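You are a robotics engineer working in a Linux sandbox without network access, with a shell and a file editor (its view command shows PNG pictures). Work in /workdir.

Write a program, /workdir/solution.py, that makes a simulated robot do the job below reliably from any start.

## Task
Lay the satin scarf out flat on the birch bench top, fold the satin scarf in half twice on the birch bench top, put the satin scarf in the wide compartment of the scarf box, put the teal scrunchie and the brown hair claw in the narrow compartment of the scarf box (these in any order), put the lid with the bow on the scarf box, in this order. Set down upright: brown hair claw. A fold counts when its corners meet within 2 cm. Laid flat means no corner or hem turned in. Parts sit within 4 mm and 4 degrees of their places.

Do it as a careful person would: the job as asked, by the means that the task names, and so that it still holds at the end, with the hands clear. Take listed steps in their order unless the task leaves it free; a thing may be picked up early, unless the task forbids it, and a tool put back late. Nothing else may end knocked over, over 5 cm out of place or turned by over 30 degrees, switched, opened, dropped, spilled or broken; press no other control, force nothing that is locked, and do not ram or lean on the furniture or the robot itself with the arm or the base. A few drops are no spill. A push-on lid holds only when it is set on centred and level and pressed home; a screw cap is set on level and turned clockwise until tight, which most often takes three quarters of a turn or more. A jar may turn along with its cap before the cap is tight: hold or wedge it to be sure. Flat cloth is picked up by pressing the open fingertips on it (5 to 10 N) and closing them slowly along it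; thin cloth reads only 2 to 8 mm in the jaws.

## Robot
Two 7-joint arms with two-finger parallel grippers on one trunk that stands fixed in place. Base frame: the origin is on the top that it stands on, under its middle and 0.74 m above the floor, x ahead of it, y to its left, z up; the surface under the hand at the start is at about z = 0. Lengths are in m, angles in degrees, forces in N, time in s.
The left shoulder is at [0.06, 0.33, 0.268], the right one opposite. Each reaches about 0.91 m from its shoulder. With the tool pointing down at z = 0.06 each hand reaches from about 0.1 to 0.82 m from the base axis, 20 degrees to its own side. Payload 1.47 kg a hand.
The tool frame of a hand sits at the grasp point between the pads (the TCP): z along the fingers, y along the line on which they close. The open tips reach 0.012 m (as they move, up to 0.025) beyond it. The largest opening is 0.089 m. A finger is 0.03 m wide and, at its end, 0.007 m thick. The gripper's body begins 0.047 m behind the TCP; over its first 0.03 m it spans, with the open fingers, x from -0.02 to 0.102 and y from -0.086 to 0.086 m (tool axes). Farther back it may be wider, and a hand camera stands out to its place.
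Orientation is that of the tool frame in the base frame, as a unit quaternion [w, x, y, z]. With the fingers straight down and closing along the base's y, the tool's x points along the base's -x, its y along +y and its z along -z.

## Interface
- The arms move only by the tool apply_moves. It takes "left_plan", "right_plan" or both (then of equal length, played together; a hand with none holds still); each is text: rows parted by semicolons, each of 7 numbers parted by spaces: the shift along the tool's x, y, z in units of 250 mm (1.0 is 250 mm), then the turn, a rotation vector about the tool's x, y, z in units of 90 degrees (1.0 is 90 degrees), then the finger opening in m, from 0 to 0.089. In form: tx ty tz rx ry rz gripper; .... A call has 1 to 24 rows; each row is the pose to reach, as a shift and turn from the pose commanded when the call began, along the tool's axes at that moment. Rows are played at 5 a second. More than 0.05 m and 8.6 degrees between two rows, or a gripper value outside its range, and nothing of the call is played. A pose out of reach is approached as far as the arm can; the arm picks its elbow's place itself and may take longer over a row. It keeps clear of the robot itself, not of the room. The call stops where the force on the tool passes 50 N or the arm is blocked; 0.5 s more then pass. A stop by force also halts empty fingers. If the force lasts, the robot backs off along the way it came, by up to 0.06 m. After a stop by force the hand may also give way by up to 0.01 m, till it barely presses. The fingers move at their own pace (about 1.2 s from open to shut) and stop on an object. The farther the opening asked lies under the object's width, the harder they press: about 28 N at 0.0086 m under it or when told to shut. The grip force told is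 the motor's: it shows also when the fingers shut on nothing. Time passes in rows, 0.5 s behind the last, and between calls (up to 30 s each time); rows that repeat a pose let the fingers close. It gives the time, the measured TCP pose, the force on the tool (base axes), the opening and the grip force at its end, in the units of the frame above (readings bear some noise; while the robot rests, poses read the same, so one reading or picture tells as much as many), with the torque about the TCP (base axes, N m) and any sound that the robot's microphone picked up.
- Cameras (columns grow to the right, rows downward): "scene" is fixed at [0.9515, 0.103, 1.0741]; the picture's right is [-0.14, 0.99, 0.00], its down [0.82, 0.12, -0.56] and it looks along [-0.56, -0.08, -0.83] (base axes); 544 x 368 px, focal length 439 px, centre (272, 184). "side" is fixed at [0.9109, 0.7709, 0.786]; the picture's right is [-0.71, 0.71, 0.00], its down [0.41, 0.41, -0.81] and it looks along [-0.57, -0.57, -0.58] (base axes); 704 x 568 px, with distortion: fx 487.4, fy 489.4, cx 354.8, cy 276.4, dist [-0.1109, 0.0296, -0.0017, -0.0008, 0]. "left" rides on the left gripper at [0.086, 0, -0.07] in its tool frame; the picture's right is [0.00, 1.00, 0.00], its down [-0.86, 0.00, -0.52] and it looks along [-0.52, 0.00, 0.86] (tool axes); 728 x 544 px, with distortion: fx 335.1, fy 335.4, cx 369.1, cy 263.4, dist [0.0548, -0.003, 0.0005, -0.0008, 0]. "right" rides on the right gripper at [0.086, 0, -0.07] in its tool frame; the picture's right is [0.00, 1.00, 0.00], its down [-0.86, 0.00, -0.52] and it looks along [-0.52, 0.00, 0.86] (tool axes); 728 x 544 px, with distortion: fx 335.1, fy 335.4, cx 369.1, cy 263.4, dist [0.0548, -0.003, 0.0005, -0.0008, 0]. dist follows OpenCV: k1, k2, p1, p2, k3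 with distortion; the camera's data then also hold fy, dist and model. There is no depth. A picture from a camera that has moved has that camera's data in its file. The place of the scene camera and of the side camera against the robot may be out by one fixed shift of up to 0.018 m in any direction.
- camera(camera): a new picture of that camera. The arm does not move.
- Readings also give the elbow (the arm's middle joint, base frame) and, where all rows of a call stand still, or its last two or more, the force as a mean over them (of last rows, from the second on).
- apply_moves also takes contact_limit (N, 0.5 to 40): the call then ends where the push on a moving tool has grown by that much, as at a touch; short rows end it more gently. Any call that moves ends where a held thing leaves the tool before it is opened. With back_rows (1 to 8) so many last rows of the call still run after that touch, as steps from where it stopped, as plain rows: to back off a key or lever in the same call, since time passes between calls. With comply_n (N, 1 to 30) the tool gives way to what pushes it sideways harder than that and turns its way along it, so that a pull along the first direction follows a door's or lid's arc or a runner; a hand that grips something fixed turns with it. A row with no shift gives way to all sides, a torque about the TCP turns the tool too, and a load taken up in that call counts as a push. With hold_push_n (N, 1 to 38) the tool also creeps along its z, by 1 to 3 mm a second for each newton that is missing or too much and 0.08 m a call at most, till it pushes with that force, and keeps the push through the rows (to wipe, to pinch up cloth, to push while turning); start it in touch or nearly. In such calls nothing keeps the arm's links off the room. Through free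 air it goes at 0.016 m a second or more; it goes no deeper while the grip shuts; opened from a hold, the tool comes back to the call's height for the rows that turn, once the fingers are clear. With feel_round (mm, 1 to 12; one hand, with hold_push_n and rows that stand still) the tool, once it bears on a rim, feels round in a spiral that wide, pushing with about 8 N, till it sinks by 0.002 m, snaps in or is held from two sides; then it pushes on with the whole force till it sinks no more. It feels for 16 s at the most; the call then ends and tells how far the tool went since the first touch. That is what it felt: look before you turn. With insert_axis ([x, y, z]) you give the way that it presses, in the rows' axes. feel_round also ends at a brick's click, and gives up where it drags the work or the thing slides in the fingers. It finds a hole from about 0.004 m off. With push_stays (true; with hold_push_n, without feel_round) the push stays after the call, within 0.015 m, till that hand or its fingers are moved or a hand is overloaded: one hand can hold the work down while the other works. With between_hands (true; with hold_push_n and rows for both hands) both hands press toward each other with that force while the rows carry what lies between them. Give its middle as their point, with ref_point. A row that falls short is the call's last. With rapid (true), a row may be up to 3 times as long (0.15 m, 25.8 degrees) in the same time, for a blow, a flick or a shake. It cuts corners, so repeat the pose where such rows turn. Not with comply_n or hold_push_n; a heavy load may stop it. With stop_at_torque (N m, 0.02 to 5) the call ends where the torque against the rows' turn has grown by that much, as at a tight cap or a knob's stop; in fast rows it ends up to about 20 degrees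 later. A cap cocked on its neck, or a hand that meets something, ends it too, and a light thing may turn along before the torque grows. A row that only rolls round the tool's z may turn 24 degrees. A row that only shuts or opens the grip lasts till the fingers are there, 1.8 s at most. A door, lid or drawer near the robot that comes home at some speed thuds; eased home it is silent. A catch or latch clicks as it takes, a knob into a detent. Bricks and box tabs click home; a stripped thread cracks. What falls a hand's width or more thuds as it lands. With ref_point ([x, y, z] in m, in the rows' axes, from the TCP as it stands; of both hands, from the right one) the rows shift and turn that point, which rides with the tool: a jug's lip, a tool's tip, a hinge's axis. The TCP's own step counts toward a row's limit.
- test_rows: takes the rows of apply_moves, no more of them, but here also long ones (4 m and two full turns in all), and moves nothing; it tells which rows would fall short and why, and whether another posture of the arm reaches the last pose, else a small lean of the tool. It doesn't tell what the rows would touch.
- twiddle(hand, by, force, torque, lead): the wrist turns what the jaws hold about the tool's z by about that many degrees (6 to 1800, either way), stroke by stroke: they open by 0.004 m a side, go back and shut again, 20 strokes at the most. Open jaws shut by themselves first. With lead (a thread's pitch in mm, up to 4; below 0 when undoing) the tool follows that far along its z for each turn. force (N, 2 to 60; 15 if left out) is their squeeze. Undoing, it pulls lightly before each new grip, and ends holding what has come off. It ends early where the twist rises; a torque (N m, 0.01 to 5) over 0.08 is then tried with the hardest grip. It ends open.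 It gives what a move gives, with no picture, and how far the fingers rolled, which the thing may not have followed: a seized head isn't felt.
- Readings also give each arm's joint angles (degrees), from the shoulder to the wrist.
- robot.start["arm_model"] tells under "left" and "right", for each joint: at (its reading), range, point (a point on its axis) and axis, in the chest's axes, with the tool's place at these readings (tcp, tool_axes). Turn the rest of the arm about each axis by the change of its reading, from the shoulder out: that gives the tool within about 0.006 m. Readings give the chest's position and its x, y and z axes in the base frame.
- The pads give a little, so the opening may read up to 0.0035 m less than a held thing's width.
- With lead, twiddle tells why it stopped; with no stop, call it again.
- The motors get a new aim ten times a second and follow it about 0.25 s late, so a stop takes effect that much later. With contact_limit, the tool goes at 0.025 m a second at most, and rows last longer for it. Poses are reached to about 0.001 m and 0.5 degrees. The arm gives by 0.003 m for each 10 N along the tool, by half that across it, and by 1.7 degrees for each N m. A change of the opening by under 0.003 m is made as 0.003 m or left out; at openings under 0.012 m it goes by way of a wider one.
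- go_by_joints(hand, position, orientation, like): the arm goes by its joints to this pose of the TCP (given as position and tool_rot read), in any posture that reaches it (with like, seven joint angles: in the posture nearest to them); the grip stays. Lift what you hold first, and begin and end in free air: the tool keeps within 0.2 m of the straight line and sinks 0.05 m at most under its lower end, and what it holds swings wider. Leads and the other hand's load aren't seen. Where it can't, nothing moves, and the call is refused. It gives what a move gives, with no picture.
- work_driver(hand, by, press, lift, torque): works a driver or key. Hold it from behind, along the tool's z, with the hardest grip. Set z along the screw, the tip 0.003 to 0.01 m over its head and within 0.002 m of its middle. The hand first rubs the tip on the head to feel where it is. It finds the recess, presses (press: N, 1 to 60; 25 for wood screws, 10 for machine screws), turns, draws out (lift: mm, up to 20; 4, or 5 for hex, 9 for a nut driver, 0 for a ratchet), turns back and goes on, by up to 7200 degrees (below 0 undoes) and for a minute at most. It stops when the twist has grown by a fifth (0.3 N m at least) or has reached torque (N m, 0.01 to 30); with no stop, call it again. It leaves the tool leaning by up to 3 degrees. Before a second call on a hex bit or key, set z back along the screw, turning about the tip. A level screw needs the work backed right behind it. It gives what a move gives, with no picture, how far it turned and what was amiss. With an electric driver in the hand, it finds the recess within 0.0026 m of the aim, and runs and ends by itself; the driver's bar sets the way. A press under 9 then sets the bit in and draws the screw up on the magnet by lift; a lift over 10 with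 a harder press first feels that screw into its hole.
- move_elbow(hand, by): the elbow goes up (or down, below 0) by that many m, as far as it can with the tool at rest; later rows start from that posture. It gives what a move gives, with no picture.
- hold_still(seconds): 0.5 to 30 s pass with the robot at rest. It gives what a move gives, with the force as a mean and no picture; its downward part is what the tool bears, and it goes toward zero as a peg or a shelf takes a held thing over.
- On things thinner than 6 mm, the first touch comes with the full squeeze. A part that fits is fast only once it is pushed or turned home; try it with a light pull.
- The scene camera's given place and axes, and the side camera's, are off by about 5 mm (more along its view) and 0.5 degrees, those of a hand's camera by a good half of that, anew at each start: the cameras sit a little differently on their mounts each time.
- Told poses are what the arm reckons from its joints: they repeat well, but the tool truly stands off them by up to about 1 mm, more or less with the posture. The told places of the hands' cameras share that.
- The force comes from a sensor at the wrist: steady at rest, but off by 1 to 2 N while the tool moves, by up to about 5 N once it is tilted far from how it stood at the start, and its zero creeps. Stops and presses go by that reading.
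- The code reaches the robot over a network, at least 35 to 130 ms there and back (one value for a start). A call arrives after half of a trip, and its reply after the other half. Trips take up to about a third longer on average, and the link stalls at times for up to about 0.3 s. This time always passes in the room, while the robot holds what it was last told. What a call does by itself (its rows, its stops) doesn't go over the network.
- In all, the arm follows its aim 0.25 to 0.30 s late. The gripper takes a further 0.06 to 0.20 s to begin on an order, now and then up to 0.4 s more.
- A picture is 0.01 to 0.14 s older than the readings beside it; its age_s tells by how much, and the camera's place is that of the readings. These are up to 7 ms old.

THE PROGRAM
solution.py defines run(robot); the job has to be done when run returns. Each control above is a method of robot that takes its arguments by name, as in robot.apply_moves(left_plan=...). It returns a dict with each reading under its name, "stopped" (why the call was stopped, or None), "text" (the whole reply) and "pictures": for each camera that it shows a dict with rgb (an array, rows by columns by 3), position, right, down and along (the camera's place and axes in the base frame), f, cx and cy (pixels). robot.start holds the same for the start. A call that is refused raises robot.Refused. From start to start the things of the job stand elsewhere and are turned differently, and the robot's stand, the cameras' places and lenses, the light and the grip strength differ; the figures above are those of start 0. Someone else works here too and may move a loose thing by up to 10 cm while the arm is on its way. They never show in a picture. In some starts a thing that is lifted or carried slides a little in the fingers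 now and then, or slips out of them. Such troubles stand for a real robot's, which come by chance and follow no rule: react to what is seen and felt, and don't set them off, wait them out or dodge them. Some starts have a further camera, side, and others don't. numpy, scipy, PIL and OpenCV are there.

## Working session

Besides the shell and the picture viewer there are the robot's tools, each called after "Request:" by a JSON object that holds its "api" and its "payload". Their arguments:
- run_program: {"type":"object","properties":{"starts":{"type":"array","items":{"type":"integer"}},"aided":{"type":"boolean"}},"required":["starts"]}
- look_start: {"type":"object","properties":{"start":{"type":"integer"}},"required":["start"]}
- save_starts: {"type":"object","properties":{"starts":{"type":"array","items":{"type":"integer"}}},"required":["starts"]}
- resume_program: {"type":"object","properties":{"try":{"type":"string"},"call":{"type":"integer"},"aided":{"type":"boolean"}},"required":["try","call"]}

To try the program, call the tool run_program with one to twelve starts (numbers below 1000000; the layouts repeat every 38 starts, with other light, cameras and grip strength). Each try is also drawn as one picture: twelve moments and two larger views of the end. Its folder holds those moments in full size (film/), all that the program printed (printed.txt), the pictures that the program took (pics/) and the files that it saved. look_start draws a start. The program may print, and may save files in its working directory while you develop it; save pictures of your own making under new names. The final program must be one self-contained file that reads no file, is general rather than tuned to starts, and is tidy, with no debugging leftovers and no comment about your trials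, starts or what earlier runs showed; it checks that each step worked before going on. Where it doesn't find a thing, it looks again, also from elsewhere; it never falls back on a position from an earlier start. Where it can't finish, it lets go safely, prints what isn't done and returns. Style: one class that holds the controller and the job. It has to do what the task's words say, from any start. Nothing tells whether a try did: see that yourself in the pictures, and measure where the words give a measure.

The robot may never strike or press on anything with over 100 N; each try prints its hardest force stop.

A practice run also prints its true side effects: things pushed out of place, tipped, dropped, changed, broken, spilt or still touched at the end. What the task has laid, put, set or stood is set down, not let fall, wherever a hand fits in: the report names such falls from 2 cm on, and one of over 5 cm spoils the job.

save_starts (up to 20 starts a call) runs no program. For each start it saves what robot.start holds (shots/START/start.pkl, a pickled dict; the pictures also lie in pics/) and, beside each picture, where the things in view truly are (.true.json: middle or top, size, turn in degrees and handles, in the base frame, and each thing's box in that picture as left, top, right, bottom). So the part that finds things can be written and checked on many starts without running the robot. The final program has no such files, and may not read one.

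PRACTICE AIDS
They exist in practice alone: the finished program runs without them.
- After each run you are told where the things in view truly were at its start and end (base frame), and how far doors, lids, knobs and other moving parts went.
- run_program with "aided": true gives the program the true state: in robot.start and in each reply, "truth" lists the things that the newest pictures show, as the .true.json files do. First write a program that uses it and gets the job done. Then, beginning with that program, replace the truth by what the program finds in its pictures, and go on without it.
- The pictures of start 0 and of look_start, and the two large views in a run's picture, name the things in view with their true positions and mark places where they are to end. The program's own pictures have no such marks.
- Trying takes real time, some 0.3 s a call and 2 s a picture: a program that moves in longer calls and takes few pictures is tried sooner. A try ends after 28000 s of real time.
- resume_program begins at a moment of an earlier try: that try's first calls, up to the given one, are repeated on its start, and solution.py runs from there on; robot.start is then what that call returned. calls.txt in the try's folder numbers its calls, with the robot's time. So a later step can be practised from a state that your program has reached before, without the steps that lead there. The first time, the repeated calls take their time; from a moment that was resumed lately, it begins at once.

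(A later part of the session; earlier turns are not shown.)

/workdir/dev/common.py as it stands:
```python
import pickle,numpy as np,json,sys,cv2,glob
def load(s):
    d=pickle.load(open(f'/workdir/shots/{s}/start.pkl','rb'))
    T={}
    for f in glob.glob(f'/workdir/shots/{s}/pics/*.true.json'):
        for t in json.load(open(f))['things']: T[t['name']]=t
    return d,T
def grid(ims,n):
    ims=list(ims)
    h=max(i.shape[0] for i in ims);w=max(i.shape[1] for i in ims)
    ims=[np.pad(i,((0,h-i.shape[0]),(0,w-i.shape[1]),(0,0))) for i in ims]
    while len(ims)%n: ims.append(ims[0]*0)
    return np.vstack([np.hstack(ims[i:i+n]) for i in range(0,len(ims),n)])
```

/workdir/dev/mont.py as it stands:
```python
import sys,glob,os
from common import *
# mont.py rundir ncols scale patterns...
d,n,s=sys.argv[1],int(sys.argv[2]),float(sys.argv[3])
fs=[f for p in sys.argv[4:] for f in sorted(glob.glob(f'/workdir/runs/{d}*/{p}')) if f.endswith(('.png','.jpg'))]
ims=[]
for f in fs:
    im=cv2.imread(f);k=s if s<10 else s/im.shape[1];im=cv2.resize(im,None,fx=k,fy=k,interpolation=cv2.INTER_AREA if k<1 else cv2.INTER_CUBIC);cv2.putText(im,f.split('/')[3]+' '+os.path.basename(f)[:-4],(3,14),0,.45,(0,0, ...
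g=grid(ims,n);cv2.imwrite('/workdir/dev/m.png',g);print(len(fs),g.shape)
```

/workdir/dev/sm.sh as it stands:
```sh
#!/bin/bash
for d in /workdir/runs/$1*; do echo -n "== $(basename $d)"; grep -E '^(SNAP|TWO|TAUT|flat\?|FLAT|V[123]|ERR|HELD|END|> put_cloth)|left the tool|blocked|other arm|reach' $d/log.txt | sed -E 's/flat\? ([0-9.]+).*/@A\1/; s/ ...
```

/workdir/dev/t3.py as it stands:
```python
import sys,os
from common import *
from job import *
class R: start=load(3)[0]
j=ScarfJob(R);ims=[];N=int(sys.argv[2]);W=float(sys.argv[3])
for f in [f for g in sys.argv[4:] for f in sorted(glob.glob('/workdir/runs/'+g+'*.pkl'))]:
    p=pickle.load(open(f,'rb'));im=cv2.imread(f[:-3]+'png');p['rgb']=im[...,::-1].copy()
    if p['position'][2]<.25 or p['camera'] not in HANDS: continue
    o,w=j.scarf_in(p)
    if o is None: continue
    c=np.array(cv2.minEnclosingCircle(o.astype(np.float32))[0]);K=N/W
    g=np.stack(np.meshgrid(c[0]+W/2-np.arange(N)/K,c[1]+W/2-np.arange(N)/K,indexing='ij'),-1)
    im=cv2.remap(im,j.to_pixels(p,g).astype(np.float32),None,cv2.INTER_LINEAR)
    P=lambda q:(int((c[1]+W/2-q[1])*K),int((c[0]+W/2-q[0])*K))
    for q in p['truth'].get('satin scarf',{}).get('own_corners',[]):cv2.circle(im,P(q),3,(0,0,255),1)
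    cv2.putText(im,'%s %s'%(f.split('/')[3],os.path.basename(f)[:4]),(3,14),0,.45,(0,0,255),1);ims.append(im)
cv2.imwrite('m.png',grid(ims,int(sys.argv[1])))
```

View /workdir/dev/m.png

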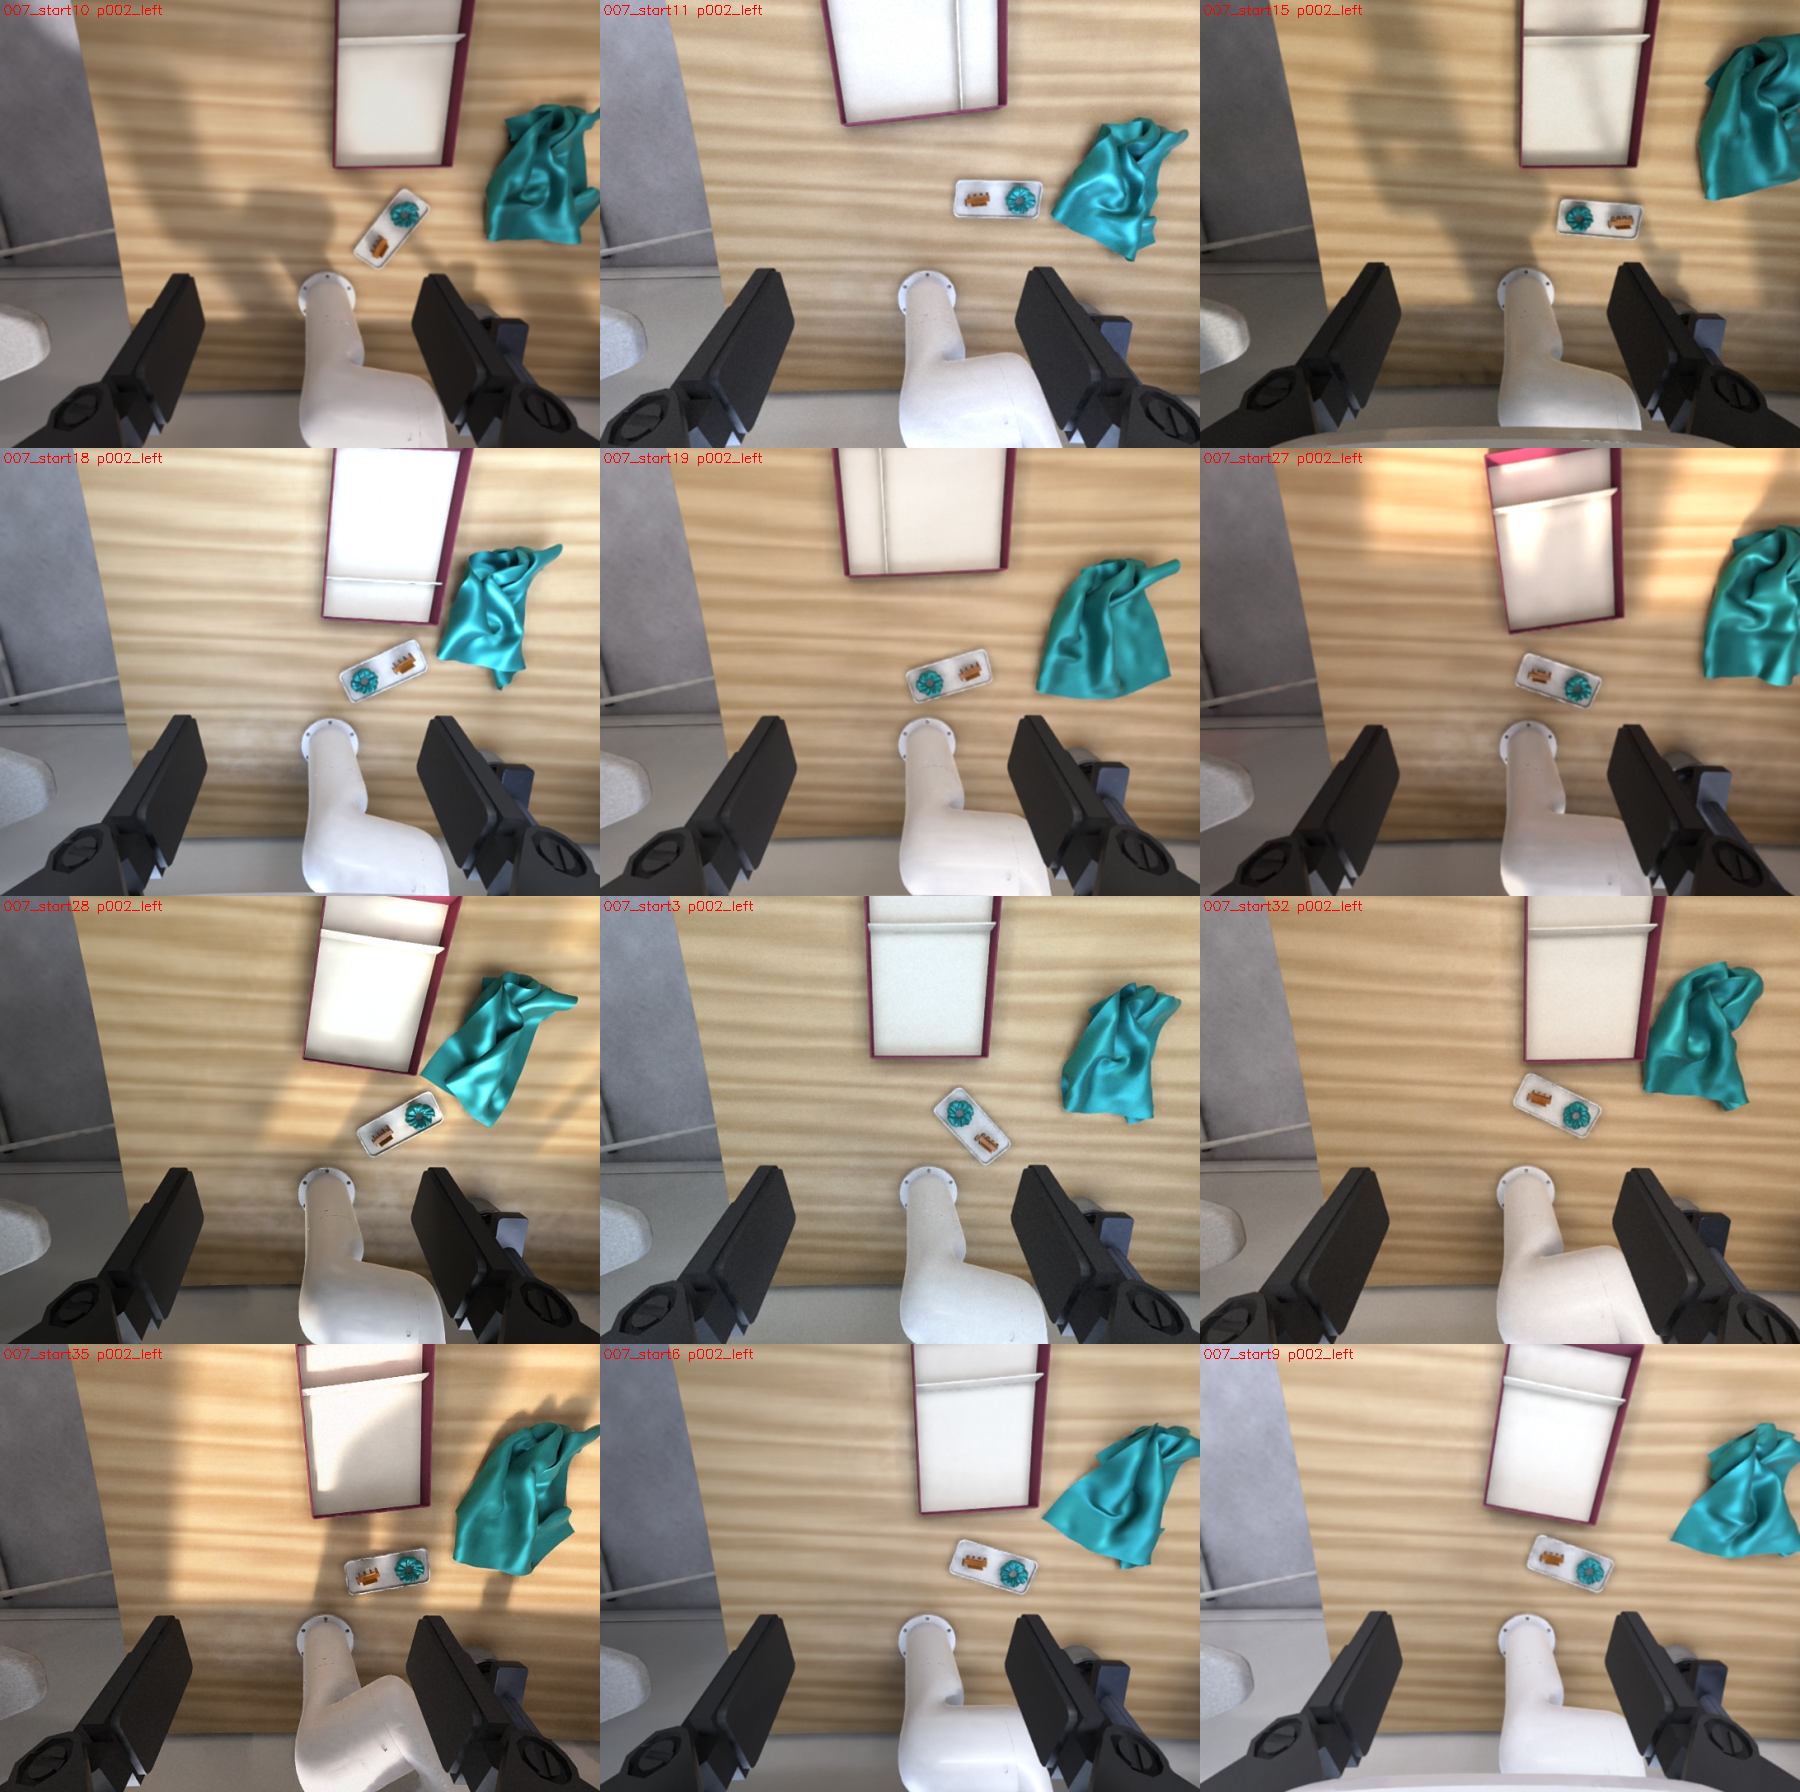

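```bash
cd /workdir/dev; for r in 012 013 014 015 016; do ./sm.sh $r; done | cut -c1-150; ./sm.sh 010 | grep -vE '^ A' | cut -c1-170 | head -130
```

```text
== 012_start41
  hang [8 23 -30 -13] [-83 -92 -84 -85] [166 152 149 163] 
   125 [60 56 18 56] [-94 -99 -102 -90]  
   50 [137 134 101 133] [-94 -98 -106 -90]  
  shallow [160 159 128 157] [-87 -90 -98 -81]  
   135 [45 45 -1 45] [-93 -97 -98 -87]  
  twicehigh [155 155 114 154] [-89 -92 -101 -83]  
  comb [159 159 132 157] [-87 -90 -93 -82]  
  lean35 [165 158 145 166] [-86 -91 -92 -82]  
  hang [-14 -31 15 -1] [-84 -91 -87 -85] [167 154 155 169] 
   125 [63 44 55 65] [-92 -100 -96 -94]  REACH 
   50 [127 107 121 129] [-92 -101 -96 -94]  REACH 
  shallow [130 110 125 133] [-94 -103 -98 -96]  REACH 
   135 [81 61 76 84] [-96 -106 -102 -99]  REACH 
  twicehigh [84 64 78 87] [-97 -105 -102 -100]  REACH REACH 
  comb [138 117 131 141] [-94 -103 -102 -98]  REACH 
  jiggle [104 85 85 101] [-124 -125 -132 -131]  END t=197 wall=457 
== 013_start41
  hang taut [8 30 -29 -11] [-84 -87 -83 -86] [165 152 149 163] 
  F [.67,-1.49,-.41] [.43,1.52,-.31] 
  taut [159 157 130 155] [-89 -91 -100 -85]  
  hang slack [-3 25 -22 -19] [-82 -89 -84 -82] [168 153 153 168] 
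  slack [160 159 131 157] [-86 -87 -97 -80]  
  shallow [160 160 134 157] [-85 -87 -92 -80]  END t=177 wall=269 
== 014_start41
  up [28 26 -24 -31] [-92 -96 -89 -92]  
  over [28 28 -31 -23] [-92 -96 -91 -92]  
  roll .148 [142 145 76 95] [-97 -99 -100 -98]  REACH 
  edge hang [9 27 -19 -11] [-81 -85 -91 -89] [165 159 145 163] 
  edge [156 159 124 146] [-87 -87 -96 -90]  END t=159 wall=157 
== 015_start41
  up [46 42 -35 -41] [-93 -97 -95 -95]  
  over [43 40 -30 -26] [-92 -97 -95 -96]  
  roll .135 [146 145 79 86] [-96 -99 -95 -95]  
  rim [151 136 153 157] [-81 -92 -90 -94]  END t=158 wall=158 
== 016_start41
  up [82 78 -72 -78] [-92 -98 -94 -95]  
  over [86 83 2 -5] [-90 -96 -100 -102]  
  roll .11 [144 142 87 82] [-97 -101 -99 -100]  REACH 
  hang lean [8 6 -26 -23] [-41 -58 -28 -31] [178 164 172 178] 
  lean45 [103 92 49 60] [-146 -151 -95 -83]  END t=158 wall=176 
== 010_start103
 V2 (.028,.032) HELD .0/22 1.6/10 ERR1 [.34,.342,.344,.333,.474,.487] sides [.334,.34,.332,.336] .945 HELD 1.9/4 1.9/7 
  lift [146,-138,147,-143] [-170,-161,173,180]  
  hang [13,-3,69,-47] [-167,-161,153,174] [163,156,140,149] 
  F1 [161,149,161,140] [-171,-161,176,186]  ERR1 [.346,.021,.347,.015,.337,.356] sides [.168,.342,.171,.34] .483 HELD .0/23 .0/0 ERR2 [.343,.022,.332,.017,.334,.343] side
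  lift [145,169,-162,-150] [89,63,58,80]  
  hang [14,60,-60,-5] [76,-92,-61,72] [160,185,185,162] 
  old [153,218,79,128] [80,-97,-68,75]  
  +drag [154,219,84,128] [80,-96,-67,77]  
  shallow [156,219,117,148] [76,-101,-100,75]  
  fast [155,217,114,148] [75,-109,-104,73]  
  twice [152,189,53,152] [66,-169,-61,58]  ERR2 [.173,.238,.009,.157,.165,.23] sides [.239,.169,.176,.218] .333 END t=374 wall=1572 
== 010_start104LOSTr 
 V2 (.034,.032) HELD 1.9/6 1.9/4 
  lift [142,-142,136,-144] [-171,-171,168,170]  
  hang [29,-1,4,-8] [-145,-175,163,168] [149,154,159,162] 
  F1 [154,133,154,158] [-178,-184,167,163]  ERR1 [.345,.013,.343,.022,.35,.338] sides [.167,.343,.167,.359] .496 HELD 1.9/4 1.6/28 
  lift [148,172,-154,-141] [86,54,77,87]  
  hang [-7,21,-82,-19] [79,-114,-97,78] [160,190,190,157] 
  old [159,216,56,139] [81,-103,-88,80]  
  +drag [157,219,61,140] [83,-99,-88,82]  
  shallow [152,219,98,140] [86,-114,-139,83]  
  fast [152,212,79,140] [83,-135,-136,82]  
  twice [149,215,73,141] [87,-127,-122,75]  ERR2 [.141,.208,.016,.224,.215,.223] sides [.299,.173,.224,.11] .357 END t=218 wall=1103 
== 010_start108
 V2 (.028,.038) HELD 1.5/27 2.1/27 
  lift [143,-140,148,-153] [-171,-168,176,174]  
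  hang [20,1,38,-25] [-171,-165,175,172] [159,156,154,155] 
  F1 [158,149,156,134] [-170,-160,180,187]  ERR1 [.012,.349,.027,.348,.339,.358] sides [.179,.356,.172,.35] .509 HELD 2.1/27 2.7/7 
  lift [146,140,-157,-147] [96,79,66,96]  
  hang [14,8,5,-3] [80,22,23,101] [159,178,184,143] 
  old [161,173,170,121] [73,14,13,94]  
  +drag [161,174,172,123] [74,14,12,94]  
  shallow [161,176,136,130] [78,11,-2,106]  
  fast [152,173,141,109] [88,23,3,121]  
  twice [149,172,140,108] [93,31,7,123]  ERR2 [.066,.052,.121,.041,.112,.088] sides [.179,.176,.197,.184] .309 END t=197 wall=1011 
== 010_start111
 V2 (.034,.038) HELD 1.9/9 1.9/5 
  lift [144,-139,141,-146] [-171,-182,173,158]  
  hang [11,6,-3,-10] [-171,-180,171,161] [159,159,161,159] 
  F1 [161,154,159,152] [-172,-181,175,163]  ERR1 [.015,.344,.01,.347,.356,.335] sides [.174,.358,.166,.352] .494 HELD 1.9/28 2.9/5 
  lift [149,169,-145,-151] [78,62,82,98]  
  hang [20,34,-31,-5] [81,43,-79,107] [154,190,190,136] 
  old [158,195,121,102] [79,40,-82,130]  
  +drag [158,195,121,103] [79,40,-83,130]  
  shallow [154,196,120,107] [84,40,-100,129]  
  fast [159,201,128,118] [78,27,-118,124]  
  twice [158,201,123,127] [80,28,-128,115]  ERR2 [.244,.176,.068,.047,.114,.213] sides [.177,.192,.181,.232] .335 END t=213 wall=1114 
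== 010_start79
 V2 (.028,.032) HELD .0/0 1.9/4 ERR1 [.342,.348,.346,.345,.485,.492] sides [.344,.338,.346,.343] .982 HELD 1.9/8 1.9/25 
  lift [146,-149,143,-138] [-171,-170,179,178]  
  hang [4,-3,13,6] [-171,-170,178,176] [162,160,157,152] 
  F1 [152,140,159,150] [-174,-178,176,173]  ERR1 [.011,.35,.013,.352,.348,.354] sides [.174,.349,.177,.356] .502 HELD 1.9/14 1.5/4 
  lift [147,173,-162,-145] [91,64,83,100]  LOSTl 
  hang [-34,136,-207,-28] [107,47,82,88] [158,188,186,163] 
  old [102,289,-45,146] [151,29,95,83]  
  +drag [104,293,-42,150] [155,35,97,88]  
  shallow [146,331,-4,147] [117,44,94,92]  
  fast [153,312,-31,149] [96,54,115,84]  
  twice [148,315,-28,145] [110,44,113,86]  ERR2 [.176,.025,.179,.35,.177,.175] sides [.189,.161,.23,.233] .304 END t=257 wall=1192 
== 010_start85
 V2 (.034,.032) HELD 1.9/10 1.9/7 
  lift [146,-143,139,-151] [-170,-181,171,169]  
  hang [27,-11,9,-28] [-160,-177,179,167] [161,161,139,155] 
  F1 [160,139,147,154] [-172,-186,172,168]  ERR1 [.354,.009,.345,.026,.358,.34] sides [.162,.342,.18,.353] .502 HELD .0/20 3.2/3 ERR2 [.352,.009,.343,.025,.356,.34] sides
  lift [138,149,-168,-149] [83,76,55,84]  
  hang [15,-23,-39,-30] [56,-16,-15,60] [159,186,186,165] 
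  old [153,112,92,72] [70,-22,-16,29]  
  +drag [153,149,135,93] [72,-16,2,26]  
  shallow [154,159,135,142] [71,-37,-12,74]  
  fast [145,199,115,137] [83,-14,3,81]  
  twice [150,204,172,146] [73,-37,-17,67]  ERR2 [.036,.121,.01,.087,.093,.116] sides [.212,.171,.176,.178] .311 END t=242 wall=1244 
== 010_start86
 V2 (.034,.032) HELD 2.0/5 .0/22 ERR1 [.346,.34,.35,.341,.491,.482] sides [.346,.345,.355,.34] .991 HELD 2.0/28 1.5/28 
  lift [139,-141,133,-155] [-179,-178,168,169]  
  hang [12,-1,7,-3] [-179,-175,163,174] [158,162,154,164] 
  F1 [159,155,134,137] [-176,-172,169,175]  ERR1 [.345,.008,.349,.009,.353,.341] sides [.173,.358,.161,.354] .499 HELD 1.5/28 1.5/28 
  lift [149,169,-165,-146] [80,64,72,96]  
  hang [5,83,-67,-19] [91,-98,-126,104] [155,190,190,144] 
  old [161,221,58,129] [79,-130,-139,83]  
  +drag [160,222,60,130] [79,-129,-141,82]  
  shallow [156,222,87,130] [83,-136,-163,96]  
  fast [158,224,91,132] [86,-139,-174,94]  
  twice [157,211,70,137] [84,-169,-160,89]  ERR2 [.02,.259,.144,.258,.267,.26] sides [.303,.177,.26,.127] .375 END t=246 wall=1267 
== 010_start87
 V2 (.028,.038) HELD .5/0 .0/23 ERR1 [.346,.337,.342,.334,.474,.486] sides [.362,.347,.338,.358] .995 HELD 2.0/11 2.0/28 
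  lift [139,-143,157,-121] [-190,-162,156,183]  
  hang [10,-1,16,2] [-186,-166,159,183] [155,157,173,144] 
  F1 [151,137,174,141] [-193,-171,157,178]  ERR1 [.351,.026,.349,.038,.331,.37] sides [.182,.346,.172,.354] .517 HELD 2.5/7 2.0/9 
  lift [145,128,-160,-144] [88,77,49,85]  
  hang [11,-3,-14,-18] [64,67,37,75] [169,150,178,165] 
  old [161,133,171,137] [74,80,42,93]  
  +drag [160,133,171,135] [79,84,49,98]  
  shallow [161,140,173,133] [72,76,40,100]  
  fast [160,141,153,133] [73,75,20,100]  
  twice [162,141,171,137] [72,73,34,86]  ERR2 [.027,.021,.05,.061,.012,.04] sides [.184,.18,.166,.166] .266 END t=366 wall=1655 
== 010_start94LOSTr 
 V2 (.028,.038) HELD .8/0 1.3/6 ERR1 [.347,.344,.342,.339,.482,.488] sides [.339,.34,.335,.342] .96 HELD 1.5/28 2.0/28 
  lift [141,-145,142,-139] [-170,-169,177,172]  
  hang [-6,-17,10,1] [-170,-169,174,174] [158,160,160,157] 
  F1 [157,153,161,148] [-172,-170,177,177]  ERR1 [.349,.013,.346,.004,.349,.347] sides [.171,.356,.17,.343] .487 HELD 2.0/5 2.0/10 
  lift [152,173,-153,-146] [77,46,64,86]  
  hang [4,8,-52,-1] [62,-108,-158,71] [166,190,190,160] 
  old [158,207,113,85] [75,-101,-178,73]  
  +drag [160,216,144,130] [77,-101,-177,69]  
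  shallow [163,211,129,147] [74,-135,-192,65]  
  fast [161,205,100,152] [76,-148,-180,61]  
  twice [163,205,121,156] [77,-151,-183,60]  ERR2 [.018,.245,.088,.231,.262,.217] sides [.319,.095,.23,.173] .357 END t=261 wall=1303 
== 010_start95
 V2 (.034,.038) HELD 2.0/17 2.0/13 
  lift [139,-146,145,-144] [-175,-176,167,170]  
  hang [3,-10,9,-2] [-174,-175,168,170] [160,162,162,161] 
  F1 [156,155,161,156] [-177,-178,168,170]  ERR1 [.345,.006,.348,.007,.347,.346] sides [.358,.172,.345,.173] .5 HELD .0/19 2.7/9 ERR2 [.345,.005,.349,.007,.348,.346] side
  lift [145,145,-143,-141] [76,75,88,89]  
  hang [13,4,5,-1] [74,71,86,89] [165,166,164,157] 
  old [163,161,158,147] [76,74,85,89]  
  +drag [163,161,157,147] [76,74,85,90]  
  shallow [163,161,156,149] [75,73,88,90]  
  fast [163,160,156,149] [73,71,87,89]  
  twice [164,162,158,149] [74,72,86,88]  ERR2 [.02,.003,.014,.01,.02,.013] sides [.185,.171,.177,.172] .262 END t=247 wall=1231 
```

```bash
cd /workdir/dev; cat e8.py | tail -12 | cut -c1-260; echo ----; grep -n -i -E 'brush|sweep|flip|lean|release' e2.py e3.py e4.py e5.py | cut -c1-240 | head -50
```

```text
        j.picture('left');C=np.array(robot.T['satin scarf']['own_corners'])[I];m=np.mean([j.aim[h][:3] for h in HANDS],0);f=lambda v:str(np.int32(np.round(v*1e3)).tolist()).replace(',','')
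        log('SNAP',tag,f((m-C)[:,:2]@ah),f((C-m)[:,:2]@e),f((m-C)[:,2]) if m[2]>.17 else '')
    def go(pts,lean=0,st=0,**k): j.move({h:[np.r_[W+(P[h][:2]-mid)+st*SIDE[h]*e+(x+.11)*ah,z,P[h][3],P[h][4:]+lean*ah+SIDE[h]*e*7*(r<.1)+j.easy_lean(h,P[h][:2]+(x+.11)*ah,z)] for x,z in pts] for h in HANDS},**k)
    ah=leftward(e)
    def up(x=-.28,**k):
        j.move({h:shifted(j.aim[h],z=.2-j.aim[h][2]) for h in HANDS},step=.045);go([(x,.175)],rest=2,**k)
    up(st=.002);snap('hang taut');log('SNAP F',j.force('left'),j.force('right'));go([(-.26,.16),(-.12,.125),(0,.008)],step=.025,st=.002);snap('taut')
    up(st=-.005);snap('hang slack');go([(-.26,.16),(-.12,.125),(0,.008)],step=.025,st=-.005);snap('slack')
    up();go([(-.26,.16),(-.14,.125),(-.03,.008)],step=.025);snap('shallow')
    j.let_go({h:j.along_jaws(h,ah) for h in HANDS},BITE)
    j.travel({'right':pose((.43,-.3),.05,90,(0,0))});j.picture('right')
    j.travel({'right':pose((.43,-.26),.09,180)});j.move({'right':pose((.47,-.23),.04,180,(0,-62))},openings={'right':0});j.picture('right')
----
e3.py:14:def release(j,g,away):
e3.py:29:    release(j,g,{h:u*.0 for h in HANDS})
e3.py:51:    release(j,g,{h:[0,0] for h in HANDS})
e4.py:18:    def fold(s,C,edges,kind,a0,bite,dyaw,lean,sweep,one=False):
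e4.py:31:                        o=g[:2]-a;end=pose(b+o-2*(o@u)*u,.010+(.004 if len(edges)==2 else 0),g[3]+np.sign(cross(u,v))*dyaw,(g[4:]@v)*v+lean*u)
e4.py:45:        if sweep:
e4.py:60:            P=[g,shifted(g,z=.1)]+[pose(W+o+a*go,z,g[3]+turn,s.easy_lean(h,W+o+a*go,z)) for a,z in((-L+.02,L+.08),(-L+.01,L+.02),(-L/2,L/2+.03),(-.02,.035),(0,.018))]
e5.py:25:    def fold(s,C,first,bite,inset,lean,after):
e5.py:32:                turn=wrap(heading(ah)-heading(n),180);lays.append((c+.003*abs(turn),Lay(s.work_place+.07*ah,ah,turn,.16,.2,0 if first else .003,lean)))
```

```bash
cd /workdir/dev; ls ../runs/012_start41 ../runs/012_start41/film | head -70 | tr '\n' ' '; python3 mont.py 012_start41 4 480 'p00[0-9]_left.png' 'p01[0-9]_left.png' 'p02[0-5]_left.png'
```

```text
../runs/012_start41: calls.txt film film.png log.txt p001_left.pkl p001_left.png p005_left.pkl p005_left.png p007_left.pkl p007_left.png p009_left.pkl p009_left.png p011_left.pkl p011_left.png p013_left.pkl p013_left.png p015_left.pkl p015_left.png p019_left.pkl p019_left.png p024_left.pkl p024_left.png p027_left.pkl p027_left.png p029_left.pkl p029_left.png p031_left.pkl p031_left.png p033_left.pkl p033_left.png p035_left.pkl p035_left.png p037_left.pkl p037_left.png p041_left.pkl p041_left.png p043_left.pkl p043_left.png pics printed.txt solution.py  ../runs/012_start41/film: 00_0s.png 01_10s.png 02_32s.png 03_48s.png 04_65s.png 05_80s.png 06_110s.png 07_126s.png 08_148s.png 09_167s.png 10_186s.png 11_197s.png 9 (1077, 1920, 3)
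```

View /workdir/dev/m.png

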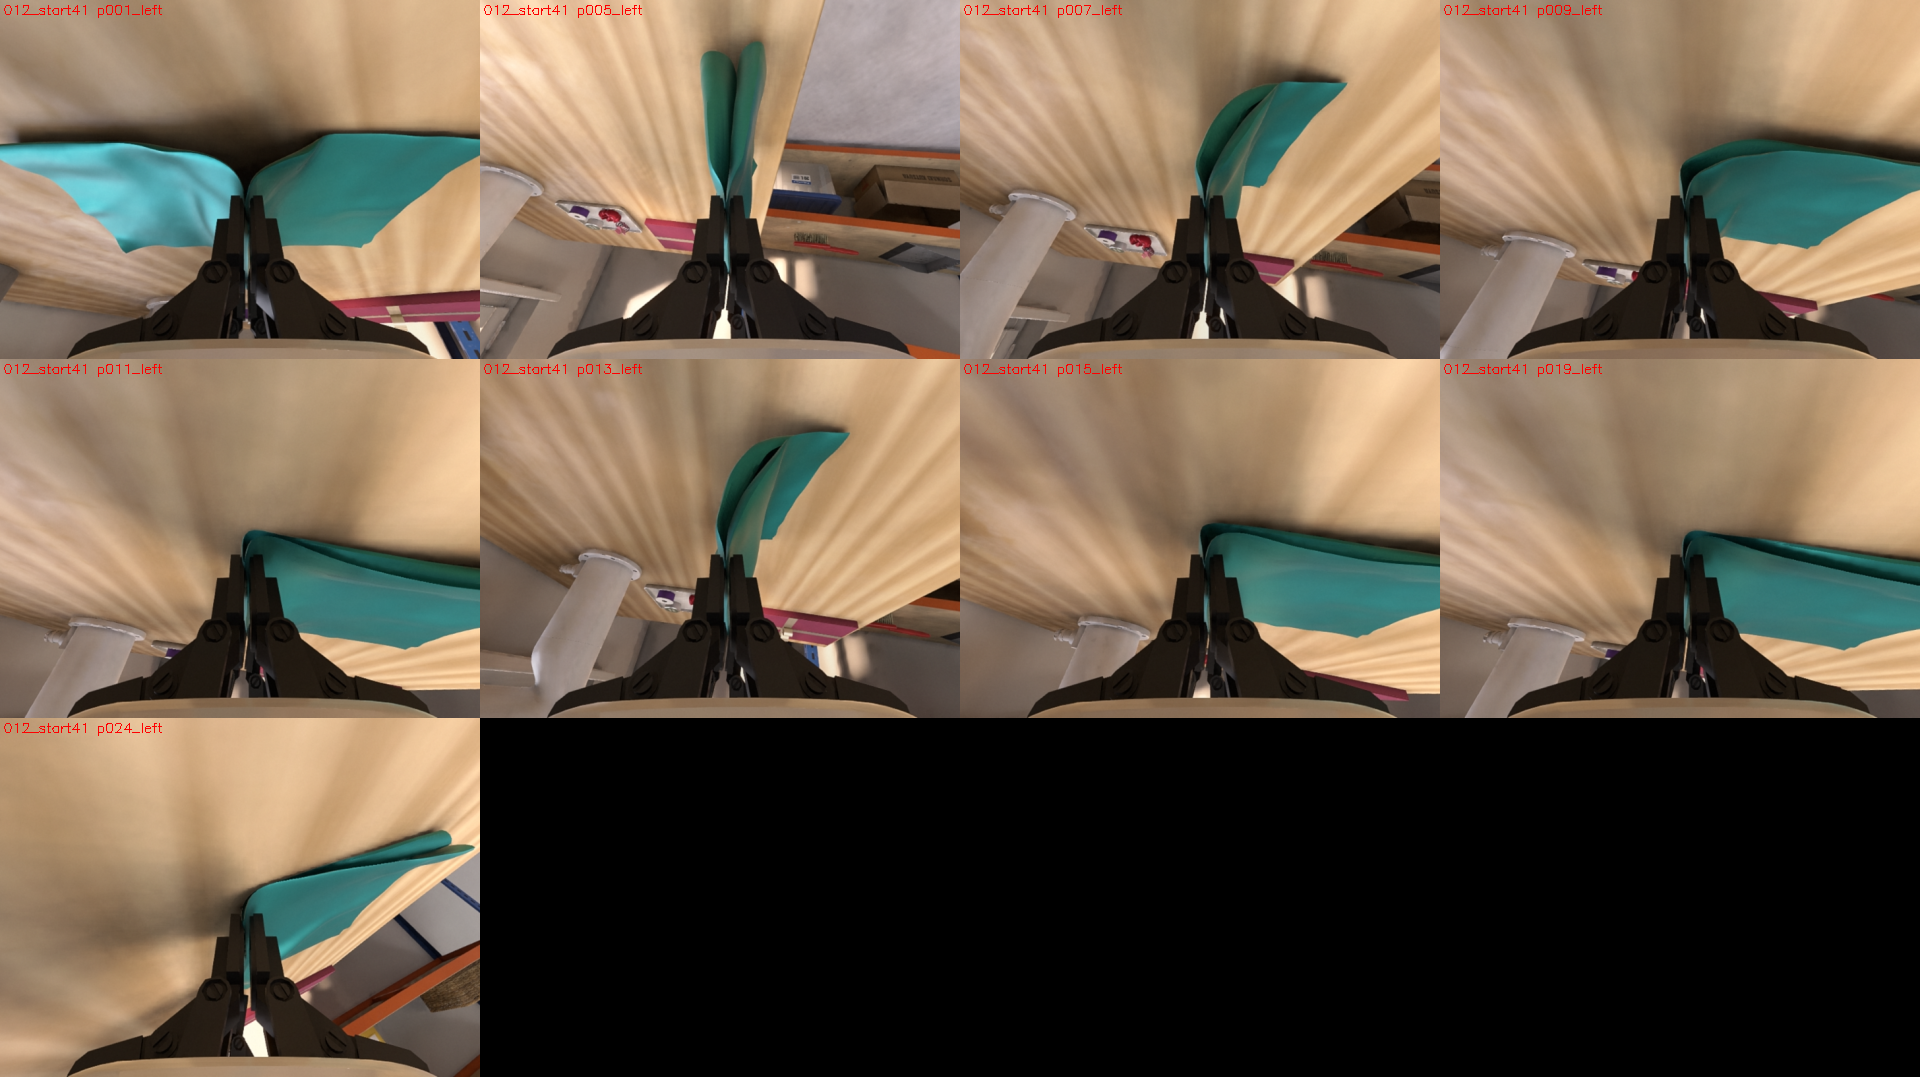

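```bash
cd /workdir/dev; sed -n 18,54p e4.py | cut -c1-250; tail -22 e4.py | cut -c1-200; ./sm.sh 007 | grep -vE '^ A' | cut -c1-250
```

```text
    def fold(s,C,edges,kind,a0,bite,dyaw,lean,sweep,one=False):
        best=(np.inf,)
        for i in edges:
            A=[C[i],C[(i+1)%4]];B=[C[i-1],C[(i+2)%4]]
            u=unit(B[0]+B[1]-A[0]-A[1]);e=unit(A[1]-A[0])
            for order in(HANDS,HANDS[::-1]):
                ch={};inw={};out={}
                for h,a,b,v in list(zip(order,A,B,(e,-e)))[:1 if one else 2]:
                    if one:a,b=(A[0]+A[1])/2,(B[0]+B[1])/2
                    d={'G':unit(u+v),'E':v,'F':u}[kind];off={'G':0*u,'E':.011*u,'F':.013*v}[kind]+d*(a0+bite)
                    if one: off=off-(off@v)*v+(v*bite/2 if kind=='E' else 0)
                    inw[h]=d;out[h]=-(d-2*(d@u)*u);ch[h]=[]
                    for cost,g in s.pinch_poses(a+off,d):
                        o=g[:2]-a;end=pose(b+o-2*(o@u)*u,.010+(.004 if len(edges)==2 else 0),g[3]+np.sign(cross(u,v))*dyaw,(g[4:]@v)*v+lean*u)
                        t=np.linspace(0,1,9)[:,None];p=g+(end-g)*(1-np.cos(np.pi*t))/2;p[:,3:]=(g+(end-g)*t)[:,3:];p[:,2]+=.42*length(end[:2]-g[:2])*np.sin(np.pi*t[:,0])
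                        ch[h].append((cost,p))
                c,paths=s.easiest(ch)
                if c<best[0]:best=(c,paths,inw,out,u)
        c,paths,inw,out,u=best;s.last_u=u;log('FOLD plan',c,u,*[p[0] for p in paths.values()])
        if c>MAX_STRAIN+2:return False
        hs=s.pinch({h:p[0] for h,p in paths.items()},inw,bite);log('FOLD held',hs,[s.gap(h) for h in paths])
        for h in paths:s.picture(h)
        if len(hs)<len(paths):
            s.let_go({h:-inw[h] for h in paths},bite);return False
        s.move({h:p[1:5] for h,p in paths.items()},step=.045);s.picture('scene')
        s.move({h:p[5:] for h,p in paths.items()},step=.045)
        for h in paths:s.picture(h)
        if sweep:
            s.set_jaws(paths,.02);s.move({h:shifted(s.aim[h],(out[h] if kind!='E' else u)*.04,-.002) for h in paths},step=.015)
        s.let_go(out,bite);return True
traced(Dev,['lay_by_one','pinch','let_go','look_at_scarf'])
def errs(j):
    C=np.array(j.robot.T['satin scarf']['own_corners']);return np.array([length(C[a]-C[b]) for a,b in((0,1),(1,2),(2,3),(3,0),(0,2),(1,3))])
def transfer(s,C,kind):
    T=s.robot.T;w=T['wide compartment of the scarf box'];W=np.array(w['top'][:2]);h='left';bite=.04
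    c4=np.array(T['satin scarf']['own_corners'])[:,:2].mean(0);mid=C.mean(0);u=s.last_u
    far=C[np.argsort(-C@u)[:2]];far=far[np.argsort(length(far-c4))];v=unit(far[1]-far[0])
STARTS=[3,10,18,19,27,28,32,35,15,9,11,6]
def main(robot,start):
    j=Dev(robot);T=robot.T;k=STARTS.index(start%38)
    j.travel({h:j.view_pose(h,(.38,.38*SIDE[h]),.56,[0])[1] for h in HANDS});j.picture('left');j.picture('right')
    def ext(n,s):
        t=T[n];a=way(t['yaw']);return t['centre'][1]+s*(abs(a[1])*t['size'][0]+abs(a[0])*t['size'][1])/2
    t=T['scarf box lid'];yaw=t['yaw']+(90 if t['size'][0]>t['size'][1] else 0);y2=yaw+wrap(90-yaw,180)
    c,P=j.easiest({'right':[(0,np.array([pose(t['centre'],.018,yaw),pose(t['centre'],.06,yaw),pose((.48,-.6),.06,y2),pose((.48,-.6),.019,y2)]))]});P=P['right']
    j.travel({'right':shifted(P[0],z=.07)},.05);j.move({'right':P[0]});j.set_jaws(['right'],0);j.move({'right':P[1:]});j.set_jaws(['right'],.05)
    j.work_place=np.array([.42,min(0,ext('scarf box',-1)-.25)]);log('WORK',j.work_place);j.work_ahead=np.array([1.,0]);j.scarf_place=np.array(T['satin scarf']['centre'][:2])
    o=j.lay_flat();log('FLAT t=',robot.t)
    v=V1[k];log('V1',v)
    if not j.fold(j.corners_of(o),range(4),*v):
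        o=j.lay_flat()
        if not j.fold(j.corners_of(o),range(4),v[0],v[1]+.008,v[2]+.006,*v[3:]):return
    o=j.look_at_scarf()[0];log('ERR1',errs(j))
    if np.sort(errs(j))[1]>.07:return
    C=j.corners_of(o);sides=length(np.roll(C,-1,0)-C);log('sides',sides);ed=(0,2) if sides[0]<sides[1] else (1,3)
    v=[('F',.012,.04,0,15,0,False),('F',.012,.04,0,30,0,True),('E',.012,.04,0,30,0,True),('F',.012,.04,0,15,1,False)][k%4];log('V2',v)
    j.fold(C,ed,*v);o=j.look_at_scarf()[0];log('ERR2',errs(j))
    if errs(j).max()>.08:return
    log('V3','FEG'[k%3]);transfer(j,j.corners_of(o),'FEG'[k%3])
== 007_start10
== 007_start11
== 007_start15
== 007_start18
== 007_start19
== 007_start27
== 007_start28
== 007_start3
== 007_start32
== 007_start35
== 007_start6
 V1 ('F',.0,.032,0,15,0) ERR1 [.352,.057,.35,.07,.361,.352] END t=99 wall=435 
== 007_start9
 V1 ('F',.008,.032,0,30,0) REACH ERR1 [.352,.061,.351,.049,.353,.359] 
 V2 ('F',.012,.04,0,30,0,True) ERR2 [.03,.133,.155,.039,.148,.066] END t=116 wall=514 
```

```bash
cd /workdir/dev; python3 t3.py 8 240 0.46 '007_start3/p0[2-9]' '007_start10/p0[2-9]' '007_start18/p0[2-9]' '007_start19/p0[2-9]' '007_start27/p0[2-9]' '007_start28/p0[2-9]' '007_start32/p0[2-9]' '007_start35/p0[2-9]'
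```

```text
(no output)
```

View /workdir/dev/m.png

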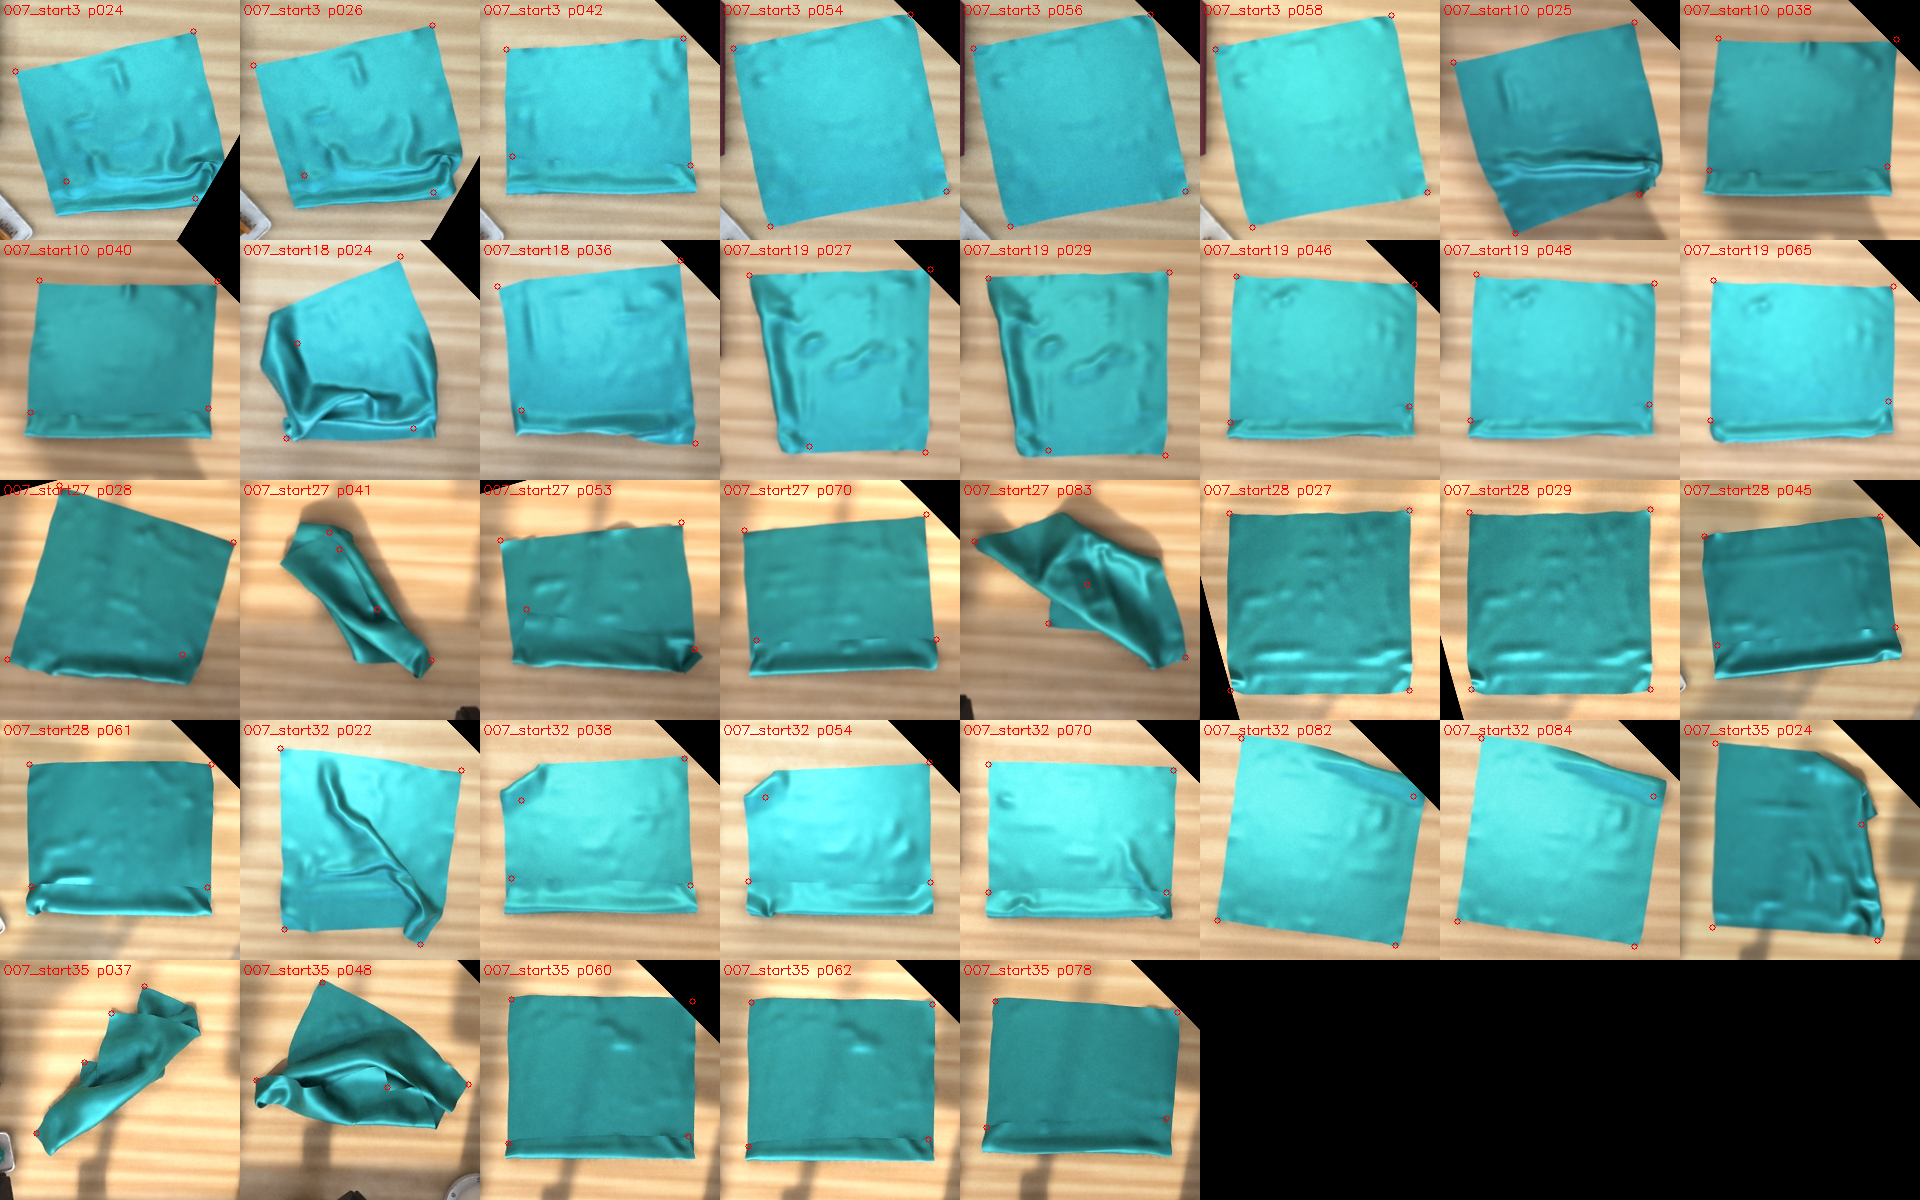

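```bash
cd /workdir/dev; python3 an.py 008 009 | grep ' 2 |' | cut -c1-210; grep -H -E '^(V2|ERR[123])' ../runs/009*/log.txt | sed -E 's/.*_start([0-9]+).log.txt:/\1 /; s/sides.*\] //; s/0\./\./g; s/, /,/g' | awk '{if($1!=p){printf "\n%s",$1;p=$1}; $1=""; printf "%s",$0}'
```

```text
41 V2 (.04,.026,7) ERR1 [.35,.003,.346,.008,.348,.349] .502 ERR2 [.005,.025,.024,.006,.028,.007] .262 ERR3 [.006,.023,.008,.017,.022,.019]
44 V2 (.056,.026,22) ERR1 [.346,.011,.344,.022,.347,.342] .499
47 V2 (.056,.026,7) ERR1 [.353,.009,.345,.006,.348,.35] .494 ERR2 [.004,.043,.045,.001,.046,.004] .269 ERR3 [.018,.033,.06,.01,.05,.027]
48 V2 (.04,.026,14) ERR1 [.345,.008,.345,.014,.344,.346] .486 ERR2 [.031,.011,.029,.028,.037,.028] .267 ERR3 [.023,.005,.022,.016,.025,.021]
49 V2 (.056,.026,14) ERR1 [.182,.347,.112,.343,.376,.371] .427
56 V2 (.04,.026,22) ERR1 [.347,.017,.35,.031,.361,.336] .496 ERR2 [.046,.026,.025,.031,.043,.015] .253 ERR3 [.044,.015,.01,.034,.032,.012]
57 V2 (.056,.026,7) ERR1 [.347,.008,.35,.004,.35,.348] .501 ERR2 [.022,.088,.018,.052,.068,.071] .28
65 V2 (.056,.026,14) ERR1 [.014,.35,.037,.354,.363,.34] .524 ERR2 [.03,.03,.047,.029,.054,.04] .291 ERR3 [.035,.021,.043,.023,.053,.032]
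66 V2 (.056,.026,22) ERR1 [.349,.018,.344,.018,.336,.357] .494 ERR2 [.055,.047,.006,.018,.017,.053] .258 ERR3 [.012,.014,.006,.022,.023,.016]
70 V2 (.04,.026,7) ERR1 [.348,.006,.35,.011,.348,.351] .492 ERR2 [.014,.014,.022,.004,.019,.018] .253 ERR3 [.023,.024,.013,.008,.005,.02]
73 V2 (.04,.026,14) ERR1 [.012,.348,.015,.346,.359,.335] .473 ERR2 [.011,.007,.027,.028,.018,.027] .252 ERR3 [.008,.003,.03,.027,.005,.033]Traceback (most recent call last):
  File "/workdir/dev/an.py", line 26, in <module>
    out+=['| len ttbb',mm(np.abs((C0[i]-p)@a0)),'lift',mm(np.abs((CL[i]-p)@a0)),'->',mm((end-C[i])@ah),'side',mm(sg*(C0[i]-P.mean(0))@e0),mm(sg*(CL[i]-P.mean(0))@e0),'->',mm(sg*(C[i]-end)@e)]
                                                                  ^^
NameError: name 'CL' is not defined. Did you mean: 'C'?
```

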